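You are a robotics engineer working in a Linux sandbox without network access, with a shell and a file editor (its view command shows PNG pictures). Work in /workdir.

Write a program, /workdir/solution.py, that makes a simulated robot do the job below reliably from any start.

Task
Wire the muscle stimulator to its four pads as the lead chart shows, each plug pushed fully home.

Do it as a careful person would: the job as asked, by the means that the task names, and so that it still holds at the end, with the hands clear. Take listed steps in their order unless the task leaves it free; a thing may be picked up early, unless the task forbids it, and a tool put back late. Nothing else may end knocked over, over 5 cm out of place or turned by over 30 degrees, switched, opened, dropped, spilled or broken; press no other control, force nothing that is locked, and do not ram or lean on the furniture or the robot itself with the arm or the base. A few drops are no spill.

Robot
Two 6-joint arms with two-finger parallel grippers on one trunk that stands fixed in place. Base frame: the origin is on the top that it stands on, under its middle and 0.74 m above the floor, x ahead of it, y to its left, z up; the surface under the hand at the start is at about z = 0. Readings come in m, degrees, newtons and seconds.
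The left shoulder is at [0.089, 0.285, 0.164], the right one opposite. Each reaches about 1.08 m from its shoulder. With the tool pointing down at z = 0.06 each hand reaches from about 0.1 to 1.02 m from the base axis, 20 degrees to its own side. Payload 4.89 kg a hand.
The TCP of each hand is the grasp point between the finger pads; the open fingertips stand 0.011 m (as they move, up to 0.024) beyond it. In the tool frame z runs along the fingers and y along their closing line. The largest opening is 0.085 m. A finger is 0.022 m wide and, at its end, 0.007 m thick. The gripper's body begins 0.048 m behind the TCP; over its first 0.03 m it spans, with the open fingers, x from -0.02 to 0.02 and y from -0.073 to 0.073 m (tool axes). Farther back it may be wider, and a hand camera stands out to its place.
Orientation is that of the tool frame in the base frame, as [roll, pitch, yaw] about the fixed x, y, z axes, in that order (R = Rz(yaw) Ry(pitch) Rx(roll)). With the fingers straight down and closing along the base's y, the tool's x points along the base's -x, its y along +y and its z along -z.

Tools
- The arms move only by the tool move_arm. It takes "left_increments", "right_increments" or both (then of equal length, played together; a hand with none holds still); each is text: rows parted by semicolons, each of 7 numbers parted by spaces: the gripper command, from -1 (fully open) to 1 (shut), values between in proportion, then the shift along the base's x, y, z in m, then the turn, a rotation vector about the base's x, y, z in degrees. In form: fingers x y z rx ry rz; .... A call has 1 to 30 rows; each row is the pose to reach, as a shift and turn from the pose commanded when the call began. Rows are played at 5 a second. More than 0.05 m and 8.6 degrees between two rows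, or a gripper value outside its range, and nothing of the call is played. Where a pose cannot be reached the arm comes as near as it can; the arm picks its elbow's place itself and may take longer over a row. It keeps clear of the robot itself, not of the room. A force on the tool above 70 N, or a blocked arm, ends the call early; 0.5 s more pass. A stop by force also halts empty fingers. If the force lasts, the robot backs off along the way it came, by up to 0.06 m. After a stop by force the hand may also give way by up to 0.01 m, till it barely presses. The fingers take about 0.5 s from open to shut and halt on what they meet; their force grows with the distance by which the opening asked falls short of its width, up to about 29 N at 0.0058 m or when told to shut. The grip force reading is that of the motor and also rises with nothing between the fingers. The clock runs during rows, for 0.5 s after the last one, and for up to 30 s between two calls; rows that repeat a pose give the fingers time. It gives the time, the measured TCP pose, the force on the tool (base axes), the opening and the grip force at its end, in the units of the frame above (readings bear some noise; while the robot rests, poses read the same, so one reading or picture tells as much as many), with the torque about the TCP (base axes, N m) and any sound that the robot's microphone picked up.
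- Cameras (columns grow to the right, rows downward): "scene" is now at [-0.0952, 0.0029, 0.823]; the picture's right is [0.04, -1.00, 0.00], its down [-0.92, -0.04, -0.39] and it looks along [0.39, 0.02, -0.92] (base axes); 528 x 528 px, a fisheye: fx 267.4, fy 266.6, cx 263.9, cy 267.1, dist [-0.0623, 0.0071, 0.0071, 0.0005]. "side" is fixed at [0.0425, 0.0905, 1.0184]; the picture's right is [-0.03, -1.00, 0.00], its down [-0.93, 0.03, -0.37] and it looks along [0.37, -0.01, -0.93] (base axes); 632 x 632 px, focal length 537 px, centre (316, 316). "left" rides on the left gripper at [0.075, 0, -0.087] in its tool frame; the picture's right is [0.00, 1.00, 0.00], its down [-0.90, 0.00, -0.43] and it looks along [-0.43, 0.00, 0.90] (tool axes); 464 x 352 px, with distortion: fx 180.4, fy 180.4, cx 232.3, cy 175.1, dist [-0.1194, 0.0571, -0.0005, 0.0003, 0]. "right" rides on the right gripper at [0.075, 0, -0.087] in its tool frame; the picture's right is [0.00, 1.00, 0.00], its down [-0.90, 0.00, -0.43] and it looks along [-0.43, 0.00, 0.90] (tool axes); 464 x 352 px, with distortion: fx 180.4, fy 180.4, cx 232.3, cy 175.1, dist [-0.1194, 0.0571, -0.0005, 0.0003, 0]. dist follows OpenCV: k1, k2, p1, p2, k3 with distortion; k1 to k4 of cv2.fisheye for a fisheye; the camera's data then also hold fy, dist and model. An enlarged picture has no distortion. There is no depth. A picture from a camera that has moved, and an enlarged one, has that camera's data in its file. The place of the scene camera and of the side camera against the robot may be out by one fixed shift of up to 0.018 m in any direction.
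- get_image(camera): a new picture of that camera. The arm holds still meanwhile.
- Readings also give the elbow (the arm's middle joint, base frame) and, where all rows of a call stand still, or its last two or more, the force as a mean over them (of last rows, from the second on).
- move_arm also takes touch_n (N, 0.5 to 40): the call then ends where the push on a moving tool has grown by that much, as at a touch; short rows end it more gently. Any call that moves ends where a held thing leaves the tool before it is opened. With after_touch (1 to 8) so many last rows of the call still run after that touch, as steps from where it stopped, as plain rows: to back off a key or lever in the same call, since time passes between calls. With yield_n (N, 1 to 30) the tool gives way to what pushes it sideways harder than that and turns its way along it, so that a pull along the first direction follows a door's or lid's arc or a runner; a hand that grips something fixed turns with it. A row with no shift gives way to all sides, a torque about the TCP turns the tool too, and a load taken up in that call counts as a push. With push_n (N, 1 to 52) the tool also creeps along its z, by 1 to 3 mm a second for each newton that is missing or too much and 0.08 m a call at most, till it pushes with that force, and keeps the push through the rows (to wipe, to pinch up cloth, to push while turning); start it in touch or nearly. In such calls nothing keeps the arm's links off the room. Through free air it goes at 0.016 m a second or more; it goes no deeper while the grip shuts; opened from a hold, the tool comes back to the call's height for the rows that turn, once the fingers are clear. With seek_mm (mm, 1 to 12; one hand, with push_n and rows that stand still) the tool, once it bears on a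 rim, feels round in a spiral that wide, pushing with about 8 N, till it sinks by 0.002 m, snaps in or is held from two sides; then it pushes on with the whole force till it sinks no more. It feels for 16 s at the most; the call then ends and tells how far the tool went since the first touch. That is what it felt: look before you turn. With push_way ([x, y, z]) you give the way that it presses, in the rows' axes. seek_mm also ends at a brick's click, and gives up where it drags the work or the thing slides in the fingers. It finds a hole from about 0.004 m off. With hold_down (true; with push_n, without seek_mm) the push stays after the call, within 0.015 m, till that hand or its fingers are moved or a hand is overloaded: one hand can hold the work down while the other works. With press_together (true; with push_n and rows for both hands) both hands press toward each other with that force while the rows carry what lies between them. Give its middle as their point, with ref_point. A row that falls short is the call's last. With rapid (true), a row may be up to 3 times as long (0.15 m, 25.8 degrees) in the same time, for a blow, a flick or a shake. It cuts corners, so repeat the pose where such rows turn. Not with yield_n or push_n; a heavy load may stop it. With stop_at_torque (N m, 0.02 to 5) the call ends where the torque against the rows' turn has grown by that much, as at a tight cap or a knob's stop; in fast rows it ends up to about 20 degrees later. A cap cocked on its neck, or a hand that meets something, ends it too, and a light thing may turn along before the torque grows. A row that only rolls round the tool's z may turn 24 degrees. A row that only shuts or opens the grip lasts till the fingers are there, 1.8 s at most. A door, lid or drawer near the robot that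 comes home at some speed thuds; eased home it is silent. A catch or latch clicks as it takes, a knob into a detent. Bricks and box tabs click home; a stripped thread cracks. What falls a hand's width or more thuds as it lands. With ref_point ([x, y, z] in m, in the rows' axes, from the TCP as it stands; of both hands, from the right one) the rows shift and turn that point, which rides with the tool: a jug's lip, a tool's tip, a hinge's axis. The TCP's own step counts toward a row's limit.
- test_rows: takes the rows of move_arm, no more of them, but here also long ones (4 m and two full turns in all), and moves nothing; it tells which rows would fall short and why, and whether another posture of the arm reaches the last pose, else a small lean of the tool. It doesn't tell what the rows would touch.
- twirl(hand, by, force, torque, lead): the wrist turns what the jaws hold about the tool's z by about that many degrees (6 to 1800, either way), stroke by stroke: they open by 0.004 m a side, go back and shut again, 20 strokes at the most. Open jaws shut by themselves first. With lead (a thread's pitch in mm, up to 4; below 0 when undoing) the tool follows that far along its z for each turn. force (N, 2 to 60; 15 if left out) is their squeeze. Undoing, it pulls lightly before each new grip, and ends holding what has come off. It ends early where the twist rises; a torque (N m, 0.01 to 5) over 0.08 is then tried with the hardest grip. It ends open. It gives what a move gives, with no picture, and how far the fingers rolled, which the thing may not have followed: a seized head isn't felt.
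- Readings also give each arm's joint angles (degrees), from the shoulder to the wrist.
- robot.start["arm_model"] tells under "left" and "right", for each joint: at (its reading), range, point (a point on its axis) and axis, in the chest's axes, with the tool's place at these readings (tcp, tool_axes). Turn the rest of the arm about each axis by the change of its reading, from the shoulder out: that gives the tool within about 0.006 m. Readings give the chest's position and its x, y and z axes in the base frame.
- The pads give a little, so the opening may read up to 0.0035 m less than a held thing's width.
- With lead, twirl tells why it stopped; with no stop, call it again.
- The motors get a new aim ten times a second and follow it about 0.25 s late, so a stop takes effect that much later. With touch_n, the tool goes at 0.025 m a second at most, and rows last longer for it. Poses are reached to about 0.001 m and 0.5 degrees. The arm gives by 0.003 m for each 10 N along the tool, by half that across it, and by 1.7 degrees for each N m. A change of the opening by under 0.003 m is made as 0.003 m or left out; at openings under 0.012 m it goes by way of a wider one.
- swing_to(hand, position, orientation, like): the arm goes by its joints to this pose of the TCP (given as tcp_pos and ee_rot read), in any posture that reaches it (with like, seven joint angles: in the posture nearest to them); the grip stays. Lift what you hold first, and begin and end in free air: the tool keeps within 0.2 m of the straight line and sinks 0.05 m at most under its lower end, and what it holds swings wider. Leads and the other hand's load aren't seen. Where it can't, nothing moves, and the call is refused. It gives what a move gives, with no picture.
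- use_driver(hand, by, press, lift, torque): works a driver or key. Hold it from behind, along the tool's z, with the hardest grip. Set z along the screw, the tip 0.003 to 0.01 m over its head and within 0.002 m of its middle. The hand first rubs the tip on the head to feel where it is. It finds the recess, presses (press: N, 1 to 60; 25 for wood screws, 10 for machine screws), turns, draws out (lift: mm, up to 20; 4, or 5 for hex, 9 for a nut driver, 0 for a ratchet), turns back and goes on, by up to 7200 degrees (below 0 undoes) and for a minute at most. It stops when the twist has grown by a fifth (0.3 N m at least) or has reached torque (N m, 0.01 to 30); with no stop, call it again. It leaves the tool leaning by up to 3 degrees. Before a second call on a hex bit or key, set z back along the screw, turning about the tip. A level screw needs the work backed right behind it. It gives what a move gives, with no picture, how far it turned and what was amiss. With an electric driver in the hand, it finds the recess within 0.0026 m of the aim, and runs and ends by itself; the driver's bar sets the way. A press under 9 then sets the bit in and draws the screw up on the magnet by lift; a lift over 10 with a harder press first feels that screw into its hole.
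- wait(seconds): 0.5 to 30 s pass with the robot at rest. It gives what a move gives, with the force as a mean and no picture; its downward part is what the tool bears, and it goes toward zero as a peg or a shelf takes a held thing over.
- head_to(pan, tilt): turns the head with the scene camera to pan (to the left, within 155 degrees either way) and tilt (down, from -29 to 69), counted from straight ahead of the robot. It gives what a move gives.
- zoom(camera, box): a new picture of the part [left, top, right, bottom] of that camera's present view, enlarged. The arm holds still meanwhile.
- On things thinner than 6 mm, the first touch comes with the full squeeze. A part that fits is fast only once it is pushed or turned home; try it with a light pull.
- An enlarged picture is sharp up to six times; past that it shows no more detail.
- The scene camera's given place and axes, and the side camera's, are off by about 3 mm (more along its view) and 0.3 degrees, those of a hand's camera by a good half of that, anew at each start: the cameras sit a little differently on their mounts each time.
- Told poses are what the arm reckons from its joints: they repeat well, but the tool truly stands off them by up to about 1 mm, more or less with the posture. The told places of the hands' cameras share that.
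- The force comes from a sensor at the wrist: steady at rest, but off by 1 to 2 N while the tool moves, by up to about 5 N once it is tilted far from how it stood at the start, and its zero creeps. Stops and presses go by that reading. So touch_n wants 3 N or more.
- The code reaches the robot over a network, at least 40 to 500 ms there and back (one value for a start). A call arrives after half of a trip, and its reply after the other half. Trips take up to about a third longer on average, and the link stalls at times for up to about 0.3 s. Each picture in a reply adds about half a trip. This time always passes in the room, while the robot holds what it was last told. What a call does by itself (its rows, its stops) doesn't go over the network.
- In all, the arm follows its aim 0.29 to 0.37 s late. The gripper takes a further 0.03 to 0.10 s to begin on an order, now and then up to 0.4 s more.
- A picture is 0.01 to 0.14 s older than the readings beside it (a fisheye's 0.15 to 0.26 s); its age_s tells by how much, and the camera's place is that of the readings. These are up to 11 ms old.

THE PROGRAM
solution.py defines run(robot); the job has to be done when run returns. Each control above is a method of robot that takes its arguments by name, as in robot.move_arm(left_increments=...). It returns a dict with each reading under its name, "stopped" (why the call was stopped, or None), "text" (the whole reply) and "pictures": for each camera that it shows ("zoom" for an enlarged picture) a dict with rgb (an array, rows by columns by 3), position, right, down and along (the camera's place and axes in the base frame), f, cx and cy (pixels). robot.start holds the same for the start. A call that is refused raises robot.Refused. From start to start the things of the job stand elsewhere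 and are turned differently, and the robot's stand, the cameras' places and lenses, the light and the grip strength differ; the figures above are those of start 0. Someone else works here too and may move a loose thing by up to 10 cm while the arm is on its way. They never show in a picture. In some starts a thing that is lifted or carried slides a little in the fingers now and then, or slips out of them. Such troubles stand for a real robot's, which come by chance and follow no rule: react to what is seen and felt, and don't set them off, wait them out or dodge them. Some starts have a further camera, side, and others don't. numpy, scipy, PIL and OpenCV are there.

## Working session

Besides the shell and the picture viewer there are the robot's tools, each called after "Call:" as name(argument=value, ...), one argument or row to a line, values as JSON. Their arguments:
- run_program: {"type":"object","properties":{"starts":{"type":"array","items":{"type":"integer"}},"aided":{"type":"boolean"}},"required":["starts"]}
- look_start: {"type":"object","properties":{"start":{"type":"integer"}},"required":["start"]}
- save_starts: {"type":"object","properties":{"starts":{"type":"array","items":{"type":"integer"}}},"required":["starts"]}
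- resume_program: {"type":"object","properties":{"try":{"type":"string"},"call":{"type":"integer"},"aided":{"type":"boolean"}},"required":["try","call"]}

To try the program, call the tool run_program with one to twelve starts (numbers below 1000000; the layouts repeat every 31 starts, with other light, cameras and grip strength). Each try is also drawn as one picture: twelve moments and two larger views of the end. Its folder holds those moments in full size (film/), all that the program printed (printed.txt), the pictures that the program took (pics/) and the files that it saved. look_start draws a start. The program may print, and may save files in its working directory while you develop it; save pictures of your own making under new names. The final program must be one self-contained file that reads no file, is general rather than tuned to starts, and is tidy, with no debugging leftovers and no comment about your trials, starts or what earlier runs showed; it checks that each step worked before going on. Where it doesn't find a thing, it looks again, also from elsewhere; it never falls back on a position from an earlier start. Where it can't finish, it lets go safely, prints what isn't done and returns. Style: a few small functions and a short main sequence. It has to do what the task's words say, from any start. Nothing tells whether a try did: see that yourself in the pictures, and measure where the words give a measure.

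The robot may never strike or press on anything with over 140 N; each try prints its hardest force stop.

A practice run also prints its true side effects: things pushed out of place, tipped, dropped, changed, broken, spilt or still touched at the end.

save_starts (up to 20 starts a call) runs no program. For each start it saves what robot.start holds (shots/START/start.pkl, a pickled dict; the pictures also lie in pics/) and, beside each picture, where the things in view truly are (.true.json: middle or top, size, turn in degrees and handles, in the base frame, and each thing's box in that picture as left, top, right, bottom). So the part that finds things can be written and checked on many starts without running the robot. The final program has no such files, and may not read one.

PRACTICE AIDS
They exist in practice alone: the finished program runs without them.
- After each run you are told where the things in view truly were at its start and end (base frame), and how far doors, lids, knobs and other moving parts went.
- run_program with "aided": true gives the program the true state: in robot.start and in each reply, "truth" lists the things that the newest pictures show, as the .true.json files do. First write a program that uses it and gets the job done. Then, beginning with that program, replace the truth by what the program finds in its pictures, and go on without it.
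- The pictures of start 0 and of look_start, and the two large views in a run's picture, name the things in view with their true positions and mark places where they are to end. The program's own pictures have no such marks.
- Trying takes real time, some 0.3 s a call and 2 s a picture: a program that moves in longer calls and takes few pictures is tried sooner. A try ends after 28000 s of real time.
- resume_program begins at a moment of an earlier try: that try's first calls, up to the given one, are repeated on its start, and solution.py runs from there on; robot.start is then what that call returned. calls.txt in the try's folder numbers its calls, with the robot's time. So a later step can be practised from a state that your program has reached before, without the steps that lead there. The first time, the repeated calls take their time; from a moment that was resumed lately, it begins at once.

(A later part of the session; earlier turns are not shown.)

```bash
cd /workdir; ls; wc -l src/*; cat build.sh; cat src/devtail.py 2>/dev/null || cat devtail.py
```

```text
__pycache__
br.py
build.sh
cal.py
cal2.py
cb.py
cb2.py
devlib.py
devtail.py
dp.py
e2.py
e3.py
e4.py
e5.py
e6.py
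ed.py
fitc.py
fz.py
held.py
hp.py
hw.py
hw2.py
hw_028_start1.pkl
hw_030_start3.pkl
ko.py
ko2.py
ko3.py
ko4.py
ko5.py
lay.pkl
lg.sh
meas.py
mm.py
mont.py
pics
pl.py
plan.py
pm.py
pm2.py
q.py
reach.py
rect.py
runs
seat.py
seat2.py
seg.py
seg.sh
shots
sl.py
solution.py
sq.py
src
src_021
src_022
src_023
src_028
src_030
src_033
src_034
st.py
st1.py
st2.py
st3.py
st4.py
st5.py
start0
sv.py
sw.py
sw2.py
t1.py
t10.py
t11.py
t12.py
t2.py
t3.py
t4.py
t5.py
t6.py
t7.py
t8.py
t9.py
tab.py
tb.py
tm.py
tv.py
tv1.py
v
vz.py
wk.sh
zz.py
   83 src/p0_head.py
  367 src/p1_vision.py
  192 src/p2_arm.py
  339 src/p3_scene.py
  448 src/p4_plugs.py
  350 src/p5_cords.py
  133 src/p6_main.py
 1912 total
#!/bin/bash
# build.sh [final | trialfile]
cd /workdir
if [ "$1" = final ]; then cat src/p[0-8]*.py | grep -v DEBUG | cat -s > /dev/null; python strip.py; else cat src/p[0-8]*.py $1 devtail.py > solution.py; fi
python -m py_compile solution.py


# ---- dev wrapper
import pickle, time, sys
np.set_printoptions(precision=4, suppress=True, linewidth=220)
_LOG = open('log.txt', 'w', buffering=1)
class _D(list):
    def append(self, x): print('   ', x, file=_LOG)
DEBUG = _D()
class _Spy:
    def __init__(s, r): s.r, s.start, s.Refused, s.n, s.calls, s.last, s.t0 = r, r.start, r.Refused, 0, 0, r.start, time.time()
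    def __getattr__(s, name):
        def call(**kw):
            out = getattr(s.r, name)(**kw); s.calls += 1
            f = sys._getframe(1); who = []
            while f and len(who) < 4:
                if f.f_code.co_name not in ('play', 'follow', 'go', '<listcomp>', 'call', '<lambda>'): who.append(f.f_code.co_name)
                f = f.f_back
            who = '<'.join(who[:3])
            if name == 'move_arm':
                s.last = out; h = 'left' if 'left_increments' in kw else 'right'
                print(s.calls, f"t{out['t']:.0f}", who, h[0], np.array(out[h+'_tcp_pos']), np.round(out[h+'_ee_rot']).astype(int).tolist(), 'F', out[h+'_wrist_force'], 'w', out[h+'_width'], out[h+'_finger_force'], ('oF '+str(out[OTHER[h]+'_wrist_force'])) if np.abs(out[OTHER[h]+'_wrist_force']).max()>4 else '', [l for l in out['text'].split('\n') if 'sound' in l or 'click' in l or 'thud' in l or 'hear' in l or 'hardest' in l] or '', (out['stopped'] or '')[:90].replace('stopped in ','').replace('the force on the tool changed by as much as was asked','TOUCH'), file=_LOG)
            elif name == 'zoom':
                pic = out['pictures']['zoom']; s.n += 1
                pickle.dump({'pic': pic, 'who': who, 'cam': kw['camera'], 'truth': out.get('truth'), 'read': {k: v for k, v in s.last.items() if k not in ('pictures', 'truth', 'arm_model')}}, open(f'z{s.n:03d}.pkl', 'wb'))
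                print(s.calls, f'z{s.n:03d}', who, kw['camera'], f'real {time.time()-s.t0:.0f}', file=_LOG)
            return out
        return call
_run = globals().get('trial') or run
_print = print
def print(*a, **k):
    _print(*a, **k)
    if 'file' not in k:
        _print('##', *a, file=_LOG); _N.append(1)
        if len(_N) > 14 and _run is _real: raise SystemExit
_N, _real = [], run
def run(robot):
    with suppress(SystemExit): _run(_Spy(robot))
```

```bash
cd /workdir; cat src/p0_head.py src/p1_vision.py
```

```text
"""Wire the muscle stimulator to its four pads as the lead chart shows.

The head camera surveys the table and reads the chart. The right hand seats each lead's plugs,
first in the pad, then in the output, aiming with its own camera. A lead that it cannot take
where it lies is carried by its cord to a free place first. Lengths are in m, angles in degrees.
"""
from contextlib import suppress
from dataclasses import dataclass, field
from itertools import islice, product

import cv2
import numpy as np
from scipy import ndimage
from scipy.optimize import least_squares, linear_sum_assignment
from scipy.sparse.csgraph import dijkstra
from scipy.spatial import cKDTree
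from scipy.spatial.distance import cdist
from scipy.spatial.transform import Rotation

X, Y, UP = np.eye(3)

HUES = {'red': -30, 'blue': 113, 'yellow': -80, 'green': -163}
CHROMA = {'red': 0.8, 'blue': 0.75, 'yellow': 0.9, 'green': 0.47}
GLYPHS = {'A': '01110 01110 01010 01010 11011 11111 11011', 'B': '11110 11011 11011 11110 11011 11011 11111',
          'C': '01110 11011 11010 11000 11000 11011 01110', 'D': '11110 11011 11011 11011 11011 11011 11110'}

PIN, BODY, PLUG_RADIUS, FILLET, CORD = 0.014, 0.0282, 0.006, 0.001, 0.5
SLEEVE, SLEEVE_RADII = 0.01, (0.004, 0.0028)
BOARD, BOARD_TOP = (-0.075, 0.075, -0.11, 0.11), 0.008
DISC_RADIUS, DISC_TOP, HOLE_RADIUS = 0.0289, 0.01, 0.0023
PADS = np.array([[u, v, 0.028] for u in (0.037, -0.037) for v in (0.045, -0.045)])
CASE, CASE_TOP = (-0.055, 0.055, -0.1, 0.1), 0.074
LABEL, DISPLAY = (-0.02, 0.0435, -0.0878, 0.0878), (-0.0136, 0.0152, -0.0002, 0.08)
SOCKETS = np.array([[-0.055, v, 0.036] for v in (0.066, 0.022, -0.022, -0.066)])
HOME = 0.002
THINGS = {'pad': 'pad board', 'output': 'muscle stimulator'}
SHAPES = {'pad': (BOARD, BOARD_TOP), 'output': (CASE, CASE_TOP)}


class Trouble(Exception):
    """A step did not work."""


# ---------------------------------------------------------------- geometry

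def unit(v):
    return v / np.linalg.norm(v, axis=-1, keepdims=True)


def turn(axis, degrees):
    return Rotation.from_rotvec(np.asarray(axis) * degrees, degrees=True).as_matrix()


def angle_of(R):
    return np.degrees(np.arccos(np.clip((np.trace(R) - 1) / 2, -1, 1)))


def heading(degrees):
    return turn(UP, degrees)[:, 0]


def tilted(pose):
    return turn(UP, pose[3]) @ turn([*pose[4:], 0, 0, 0][:3], 1)


def placed(pose, points):
    """Base-frame places of points of a thing whose pose is (x, y, z, yaw), or that with roll and pitch."""
    return np.asarray(points) @ tilted(pose).T + pose[:3]


def grid(low, high, step):
    """Points (x, y) of a rectangle, x along the rows."""
    return np.stack(np.meshgrid(*(np.arange(a, b + step / 2, step) for a, b in zip(low, high)), indexing='ij'), -1)


def at_height(xy, z):
    return np.concatenate([xy, np.full(np.shape(xy)[:-1] + (1,), z)], -1)


def inside(u, v, box):
    return (u > box[0]) & (u < box[1]) & (v > box[2]) & (v < box[3])


# ---------------------------------------------------------------- pictures

def project(pic, points):
    """Pixels of base-frame points; the slight distortion of a hand camera is left out."""
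    p = np.asarray(points) - pic['position']
    ray = np.stack([p @ pic['right'], p @ pic['down']], -1) / np.maximum(p @ pic['along'], 1e-4)[..., None]
    if pic.get('model') == 'fisheye':
        r = np.linalg.norm(ray, axis=-1, keepdims=True) + 1e-9
        ray *= np.arctan(r) * np.polyval([*pic['dist'][::-1], 1], np.arctan(r) ** 2) / r
    return ray * pic['f'] + [pic['cx'], pic['cy']]


def sample(image, pixels):
    return cv2.remap(np.float32(image), np.float32(pixels), None, cv2.INTER_LINEAR, borderMode=cv2.BORDER_REPLICATE)


def log_colours(pic):
    """The picture in logarithms, with its exposure and colour cast taken out."""
    rgb = np.float32(pic['rgb'])
    white = np.median(rgb[rgb.sum(-1) >= np.median(rgb.sum(-1))], 0)
    return np.log((rgb / (white + 1) + 0.08) / 1.08)


def top_view(pics, points):
    """The colours that the pictures show at a grid of points; neutral where none shows them."""
    total, weights = 0, 1e-6
    for pic in pics:
        pixels = project(pic, points)
        margin = np.minimum(pixels, np.array(pic['rgb'].shape[1::-1]) - 1 - pixels).min(-1, keepdims=True)
        weight = np.clip(margin / 25, 0, 1) * (pic['f'] / 500) ** 4
        total, weights = total + weight * sample(log_colours(pic), pixels), weights + weight
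    return np.float32(total / weights)


def tint(log, colour):
    """About 1 where the picture has this lead's colour, 0 where it is grey or of another colour."""
    red, green, blue = np.moveaxis(log, -1, 0)
    chroma = (red - green + 1.155j * (blue - (red + green) / 2)) * np.exp(-1j * np.radians(HUES[colour]))
    return np.float32(np.maximum(chroma.real - 2.5 * np.maximum(abs(chroma.imag) - 0.15 * chroma.real, 0), 0)
                      / CHROMA[colour])


def disc(diameter, step):
    return cv2.getStructuringElement(cv2.MORPH_ELLIPSE, (int(diameter / step) | 1,) * 2)


def contrast(log, step):
    """Local contrast, limited so that print under glare counts as much as any."""
    grey = cv2.GaussianBlur(log[..., 0], (0, 0), 0.001 / step)
    return np.tanh((grey - cv2.GaussianBlur(grey, (0, 0), 0.004 / step)) / 0.04)


def balanced(*zones):
    """A template from (zone, weight) pairs: the weighted sum of the image's means over the zones."""
    return sum(weight * zone / zone.sum() for zone, weight in zones)


def plug_template(u, v):
    half = BODY / 2
    return balanced((inside(u, v, (-half, half, -0.005, 0.005)), 0.8),
                    (inside(u, v, (-half - 0.016, -half, -0.002, 0.002)), 0.2),
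                    (inside(u, abs(v), (-half, half, 0.007, 0.011)), -0.5),
                    (inside(u, abs(v), (-half - 0.01, -half - 0.001, 0.0045, 0.008)), -0.25),
                    (inside(u, v, (half + 0.001, half + 0.009, -0.006, 0.006)), -0.5))


def cord_template(u, v):
    return balanced((inside(u, v, (-0.01, 0.01, -0.0014, 0.0014)), 1),
                    (inside(u, abs(v), (-0.012, 0.012, 0.004, 0.009)), -2.5))


def board_template(u, v):
    r = np.hypot(abs(u) - PADS[0, 0], abs(v) - PADS[0, 1]) - DISC_RADIUS
    return balanced(((r > 0) & (r < 0.006), 0.5), ((r < 0) & (r > -0.006), -0.5))


def case_template(u, v):
    def rim(box, near, far):
        grow = np.array([-1, 1, -1, 1])
        return inside(u, v, box + far * grow) & ~inside(u, v, box + near * grow)
    return sum(balanced((rim(box, -0.004, 0), weight), (rim(box, 0, 0.004), -weight))
               for box, weight in ((CASE, 0.15), (LABEL, -0.2), (DISPLAY, 0.15)))


def match(image, step, template, reach, yaws, slant=(0, 0)):
    """For each pixel, the best score of the template over these turns, and that turn.

    A round thing looks wider from the side; slant is how far the line of sight runs for each metre that it falls.
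    """
    offsets, scores = grid([-round(reach / step) * step] * 2, [round(reach / step) * step] * 2, step), []
    for yaw in yaws:
        along, across = turn(UP, yaw)[:2, :2].T
        kernel = template(offsets @ along, offsets @ across / np.hypot(1, across @ slant))
        scores.append(cv2.filter2D(np.float32(image), -1, np.float32(kernel), borderType=cv2.BORDER_CONSTANT))
    return np.max(scores, 0), np.asarray(yaws)[np.argmax(scores, 0)]


def peaks(score, yaw, xy, least, apart):
    """Poses (x, y, 0, yaw) at the score's peaks, the best first."""
    score, found = score.copy(), []
    while score.max() > least:
        best = np.unravel_index(score.argmax(), score.shape)
        found.append(np.array([*xy[best], 0, yaw[best]]))
        score[np.linalg.norm(xy - xy[best], axis=-1) < apart] = 0
    return found


def find_flat(pics, end, low, high, yaws, least):
    """Pose of the thing that takes this end of the leads, within a rectangle, or None."""
    template, z = (board_template, BOARD_TOP) if end == 'pad' else (case_template, CASE_TOP)
    step = 0.002
    xy = grid(np.subtract(low, 0.1), np.add(high, 0.1), step)
    score, yaw = match(contrast(top_view(pics, at_height(xy, z)), step), step, template, 0.11, yaws)
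    DEBUG.append((end, round(score.max(), 2)))
    return next(iter(peaks(score, yaw, xy, least, 9)), None)


def lead_mask(log, colour, step):
    """Soft mask of a colour, cut at half of its local strength so that shade and blur do not matter."""
    strength = cv2.morphologyEx(tint(log, colour), cv2.MORPH_CLOSE, disc(0.003, step))
    nearby = cv2.dilate(strength, disc(0.009, step))
    mask = np.clip((strength / np.maximum(nearby, 0.45) - 0.35) / 0.3, 0, 1) * (nearby > 0.38)
    bulky = cv2.morphologyEx(np.uint8(strength > 0.25), cv2.MORPH_OPEN, disc(0.032, step))
    return mask * (1 - cv2.dilate(bulky, disc(0.012, step)))


def find_plugs(mask, xy, step, yaws, slant=(0, 0)):
    """Poses of the plugs that lie in a mask: the middle of the body, and the way the pin points."""
    thick = cv2.morphologyEx(mask, cv2.MORPH_OPEN, disc(0.007 * np.hypot(1, np.hypot(*slant)), step))
    score, yaw = match((mask + thick) / 2, step, plug_template, 0.033, yaws, slant)
    return peaks(score * (score == cv2.dilate(score, disc(0.02, step))), yaw, xy, 0.6, 0.01)


def find_cord(mask, xy, step, yaws, apart):
    """Poses along a cord, wherever it runs with none of its own colour close by."""
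    score, yaw = match(mask, step, cord_template, 0.016, yaws)
    return peaks(score, yaw, xy, 0.4, apart)


# ---------------------------------------------------------------- reading

def read_letters(patches):
    """The letters A to D, one in each of four grey patches."""
    models = [np.float32([list(row) for row in rows.split()]) for rows in GLYPHS.values()]
    likeness = np.zeros((4, 4))
    for row, patch in zip(likeness, patches):
        parts, _ = ndimage.label(patch < np.mean(np.percentile(patch, [8, 92])))
        sizes = np.bincount(parts.ravel(), minlength=2)[1:]
        if sizes.max():
            letter = parts == sizes.argmax() + 1
            letter = cv2.resize(np.float32(letter[ndimage.find_objects(np.uint8(letter))[0]]), (5, 7),
                                interpolation=cv2.INTER_AREA)
            row[:] = [1 - abs(letter - model).mean() for model in models]
    rows, order = linear_sum_assignment(-likeness)
    DEBUG.append(likeness.round(2))
    if np.sort(likeness[rows, order])[1] < 0.7:
        raise Trouble('the letters are not legible')
    return [list(GLYPHS)[k] for k in order]


def find_bars(pic):
    """The chart's coloured bars from the top down, each as (colour, left end, right end) in pixels."""
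    log, choices = log_colours(pic), []
    for colour in HUES:
        parts, _ = ndimage.label(tint(log, colour) > 0.4)
        choices.append([])
        for part in np.flatnonzero(np.bincount(parts.ravel())[1:] > 100) + 1:
            pixels = np.argwhere(parts == part)[:, ::-1]
            middle = pixels.mean(0)
            _, spread, (way, _) = np.linalg.svd(pixels - middle, full_matrices=False)
            if spread[1] < 0.12 * spread[0] and abs(way[0]) > 0.6:
                along = (pixels - middle) @ way * np.sign(way[0])
                choices[-1].append((colour, *(middle + way * np.sign(way[0]) * t for t in (along.min(), along.max()))))
    for bars in product(*choices):
        left, right = np.array([bar[1:] for bar in bars]).swapaxes(0, 1)
        length = np.linalg.norm(right - left, axis=1).mean()
        if np.ptp(right - left, axis=0).max() < 0.25 * length and np.ptp(left, axis=0).max() < 0.8 * length:
            return sorted(bars, key=lambda bar: bar[2][1])
    raise Trouble('the lead chart is not in view')


def chart_sheet(bars):
    """The map from (share of a bar's length, line) on the chart to pixels."""
    ends = [(side, row) for row in range(4) for side in (0, 1)]
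    return cv2.findHomography(np.float32(ends), np.float32([end for bar in bars for end in bar[1:]]))[0]


def read_chart(pic):
    """(colour, pad letter) for the outputs 1 to 4."""
    bars = find_bars(pic)
    sheet = chart_sheet(bars)
    spots = np.stack(np.meshgrid(np.linspace(1.03, 1.21, 36), np.linspace(-0.5, 0.5, 48)), -1)
    grey = log_colours(pic).max(-1)
    letters = read_letters([sample(grey, cv2.perspectiveTransform(spots + [0, row], sheet)) for row in range(4)])
    return [(bar[0], letter) for bar, letter in zip(bars, letters)]


def read_pads(pic, board):
    """The letter beside each of the board's pads."""
    spots = -grid((-0.02, -0.013), (0.02, 0.013), 0.0005)
    return read_letters([top_view([pic], placed(board, at_height(spots + [u, 2.03 * v], BOARD_TOP))).max(-1)
                         for u, v, _ in PADS])


# ---------------------------------------------------------------- fitting outlines

def fit_edges(pic, image, outline, guess, spread, reaches, least):
    """Adjust the parameters of an outline till it lies on the image's edges; also gives the share that does.

    outline(p) gives points on the edges, and for each a step toward the side where the image is higher.
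    """
    p, image = np.array(guess, float), cv2.GaussianBlur(np.float32(image), (0, 0), 0.8)
    for reach in reaches:
        points, uphill = outline(p)
        pixels = project(pic, points)
        along = project(pic, points + 1e-4 * uphill[:, 1]) - pixels
        normal = unit(along[:, ::-1] * [1, -1])
        normal *= np.sign(((project(pic, points + 1e-4 * uphill[:, 0]) - pixels) * normal).sum(1))[:, None]
        offsets = np.arange(-reach - 1, reach + 1.1, 0.25)
        profile = sample(image, pixels[:, None] + offsets[:, None] * normal[:, None])
        slope, offsets = (profile[:, 8:] - profile[:, :-8]) / 2, offsets[4:-4]
        steep = slope.max(1, keepdims=True)
        weight = np.maximum(slope - 0.6 * steep, 0) * (abs(offsets - offsets[slope.argmax(1), None]) < 3) + 1e-12
        edge = (weight * offsets).sum(1) / weight.sum(1)
        shown = ((pixels > 3) & (pixels < np.array(image.shape[::-1]) - 4)).all(1)
        used = shown & (steep[:, 0] > least) & (abs(edge) < reach - 0.5)

        def misses(q):
            return (((project(pic, outline(q)[0]) - pixels) * normal).sum(1) - edge)[used] / max(reach / 6, 0.5)

        def costs(q):
            miss = misses(q)
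            return np.r_[np.sign(miss) * np.sqrt(np.log1p(miss ** 2)), (q - guess) / spread]
        p = least_squares(costs, p, x_scale=spread, xtol=1e-4, ftol=1e-4).x
    return p, (abs(misses(p)) < 2).sum() / max(shown.sum(), 40)


def ring(middle, radius, count):
    """A level circle's points, with the outward and the running direction at each."""
    out = np.array([heading(a) for a in np.linspace(0, 360, count, endpoint=False)])
    return middle + radius * out, np.stack([out, np.cross(UP, out)], 1)


def frame_edges(box, z, sign):
    """A level rectangle's points, with the outward (or inward) and the running direction at each."""
    corners = np.array([[box[0], box[2], z], [box[1], box[2], z], [box[1], box[3], z], [box[0], box[3], z]])
    sides = [(np.linspace(a, b, 24)[2:-2], unit(b - a)) for a, b in zip(corners, np.roll(corners, -1, 0))]
    return (np.vstack([points for points, _ in sides]),
            np.vstack([np.tile([sign * np.cross(way, UP), way], (20, 1, 1)) for _, way in sides]))


def joined(parts):
    return tuple(np.concatenate(part) for part in zip(*parts))


def flat_edges(end, eye):
    """The sharp edges of the board or the stimulator seen from a point, all in its own frame."""
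    if end == 'output':
        return joined([frame_edges(LABEL, CASE_TOP, 1), frame_edges(DISPLAY, CASE_TOP, -1)])
    points, steps = joined([ring([*pad[:2], DISC_TOP], DISC_RADIUS, 40) for pad in PADS])
    points[((eye - points) * steps[:, 0]).sum(1) > 0, 2] = BOARD_TOP
    return joined([(points, steps)] + [ring(pad, HOLE_RADIUS, 16) for pad in PADS])


def fit_flat(pic, end, pose):
    """Exact pose (x, y, z, yaw, roll, pitch) of the board or the stimulator in a picture."""
    points, steps = flat_edges(end, (pic['position'] - pose[:3]) @ turn(UP, pose[3]))
    fitted, share = fit_edges(pic, np.exp(log_colours(pic)[..., 0]), lambda p: (placed(p, points), steps @ tilted(p).T),
                              np.r_[pose[:4], 0, 0], np.array([0.01, 0.01, 0.003, 5, 0.3, 0.3]), (12, 6, 3, 3), 0.01)
    DEBUG.append(('flat', round(share, 2), fitted))
    if share < 0.3:
        raise Trouble(f'the {THINGS[end]} is not where it should be')
    return fitted


def plug_axes(axis, toward):
    """Columns: the way of the pin, the side, and the way across that lies nearest to the given one."""
    side = unit(np.cross(toward, axis))
    return np.c_[axis, side, np.cross(axis, side)]


def plug_edges(eye, middle, axis, swell):
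    """The outline of a plug seen from a point: the sides of its body and its sleeve, and the body's rims."""
    _, side, facing = plug_axes(axis, eye - middle).T
    profile = np.vstack([np.linspace((BODY / 2 - 0.001, PLUG_RADIUS), (0.002 - BODY / 2, PLUG_RADIUS), 16),
                         np.linspace((-BODY / 2, SLEEVE_RADII[0]), (-BODY / 2 - SLEEVE, SLEEVE_RADII[1]), 12)[5:-1]])
    along, radius, parts = profile[:, :1], profile[:, 1:], []
    grazing = radius / ((eye - middle) @ facing)
    for hand in (side, -side):
        out = grazing * facing + np.sqrt(1 - grazing ** 2) * hand
        parts.append((middle + along * axis + (radius + swell) * out, [[-normal, axis] for normal in out]))
        for way, fillet, angles in ((axis, 0, range(26, 66, 3)), (-axis, FILLET, range(52, 74, 2))):
            half = -facing if (eye - middle) @ way > BODY / 2 else facing
            cos, sin = np.cos(np.radians(angles))[:, None], np.sin(np.radians(angles))[:, None]
            core = middle + (BODY / 2 - fillet) * way + (PLUG_RADIUS - fillet) * (cos * half + sin * hand)
            normal = unit(np.cross(cos * hand - sin * half, eye - core))
            normal *= np.sign(normal @ way)[:, None]
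            parts.append((core + (fillet + swell) * normal, np.stack([-normal, cos * hand - sin * half], 1)))
    return joined(parts)


def chroma(pic, colour):
    """How much of this colour the picture has, in a measure that blur leaves edges in place in."""
    red, green, blue = np.moveaxis(np.exp(log_colours(pic)), -1, 0)
    amount = ((red - green + 1.155j * (blue - (red + green) / 2)) * np.exp(-1j * np.radians(HUES[colour]))).real
    return amount / np.percentile(amount, 98)


def fit_plug(pic, colour, middle, axis, spread):
    """Exact middle and axis of a plug; spread is how far it may be off: along, aside, in depth, pitch and heading."""
    axes = plug_axes(axis, pic['position'] - middle)

    def pose(p):
        return middle + axes @ p[:3], turn(axes[:, 1:] @ p[3:5], 1) @ axis
    fitted, share = fit_edges(pic, chroma(pic, colour), lambda p: plug_edges(pic['position'], *pose(p), p[5]),
                              np.zeros(6), np.r_[spread, 0.0001], (24, 10, 4, 3), 0.02)
    DEBUG.append(('plug', round(float(share), 2), fitted * [1e3, 1e3, 1e3, 1, 1, 1e3]))
    if share < 0.35:
        raise Trouble(f'the {colour} plug is not where it should be')
    return pose(fitted)


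def seat_gap(pic, colour, hole, way):
    """How far the plug in a hole stands out from home, or None if no plug of this colour is seen there."""
    _, side, facing = plug_axes(way, pic['position'] - hole).T
    step, flank = 0.00025, 0.0046
    out = np.arange(-0.03, 0.07, step)
    lines = hole - out[:, None] * way + np.array([[-flank], [flank]])[..., None] * side
    log = sample(log_colours(pic), project(pic, lines))
    hidden = np.clip(np.max([tint(log, other) for other in HUES if other != colour], 0) / 0.3 - 0.5, 0, 1)
    seen = 1.02 - ndimage.maximum_filter1d(hidden, 9)
    flanks, seen = (np.clip(tint(log, colour) / 0.6, 0, 1) * seen).sum(0), seen.sum(0)
    slant = abs((pic['position'] - hole) @ way / ((pic['position'] - hole) @ facing))
    half, gaps = BODY / 2 + slant * np.sqrt(PLUG_RADIUS ** 2 - flank ** 2), np.arange(-0.003, PIN, step)
    beyond = abs(out - BODY / 2 - gaps[:, None]) - half
    zones = (beyond < 0, 0.5), (abs(beyond + 0.002) < 0.002, 0.5), (abs(beyond - 0.002) < 0.002, -1)
    scores = sum(weight * (zone @ flanks) / (zone @ seen) for zone, weight in zones)
    DEBUG.append(('seat', colour, round(float(scores.max()), 2), round(float(gaps[scores.argmax()] * 1e3), 1), round(float(scores[gaps < 0.0012].max()), 2)))
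    best = np.argmax(scores + 0.13 * (gaps < HOME - 0.0007))
    return gaps[best] if scores.max() > 0.33 + 14 * max(gaps[best], 0) else None


def cord_beside(pic, middle, axis, colours, sides):
    """Whether a cord of one of these colours runs beside a lying lead, between these distances from it."""
    step = 0.0003
    u, v = np.moveaxis(grid((-0.02, -sides[1]), (0.02, sides[1]), step), -1, 0)
    view = top_view([pic], middle + u[..., None] * unit(axis * [1, 1, 0]) + v[..., None] * unit(np.cross(UP, axis)))
    return ((np.max([tint(view, colour) for colour in colours], 0) > 0.4) & (abs(v) >= sides[0])).sum() * step ** 2 > 1.2e-5


def finger_middle(pic, pose, opening):
    """Where along the tool's y, close to the TCP, the picture shows the middle between the two pads."""
    step, reach = 0.00005, 0.0008
    y, z = np.meshgrid(np.arange(-1, 1 + 1e-6, step / (opening / 2 + 0.009 + reach)) * (opening / 2 + 0.009 + reach),
                       np.linspace(-0.008, 0.018, 27))
    faces = sample(log_colours(pic).mean(-1), project(pic, pose[0] + np.dstack([0 * y + PAD_HALF, y, z]) @ pose[1].T))
    edges = np.sqrt(abs(ndimage.gaussian_filter1d(faces.mean(0), 3, order=1)))
    edges -= ndimage.gaussian_filter1d(edges, 20)
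    shifts = np.arange(-round(reach / step), round(reach / step) + 1)
    pad = np.arange(round((opening / 2 - 0.0003) / step), round((opening / 2 + 0.0085) / step))
    middles = len(edges) // 2 + shifts[:, None]
    return shifts[(edges[middles + pad] * edges[middles - pad]).sum(1).argmax()] * step


DEBUG = []
```

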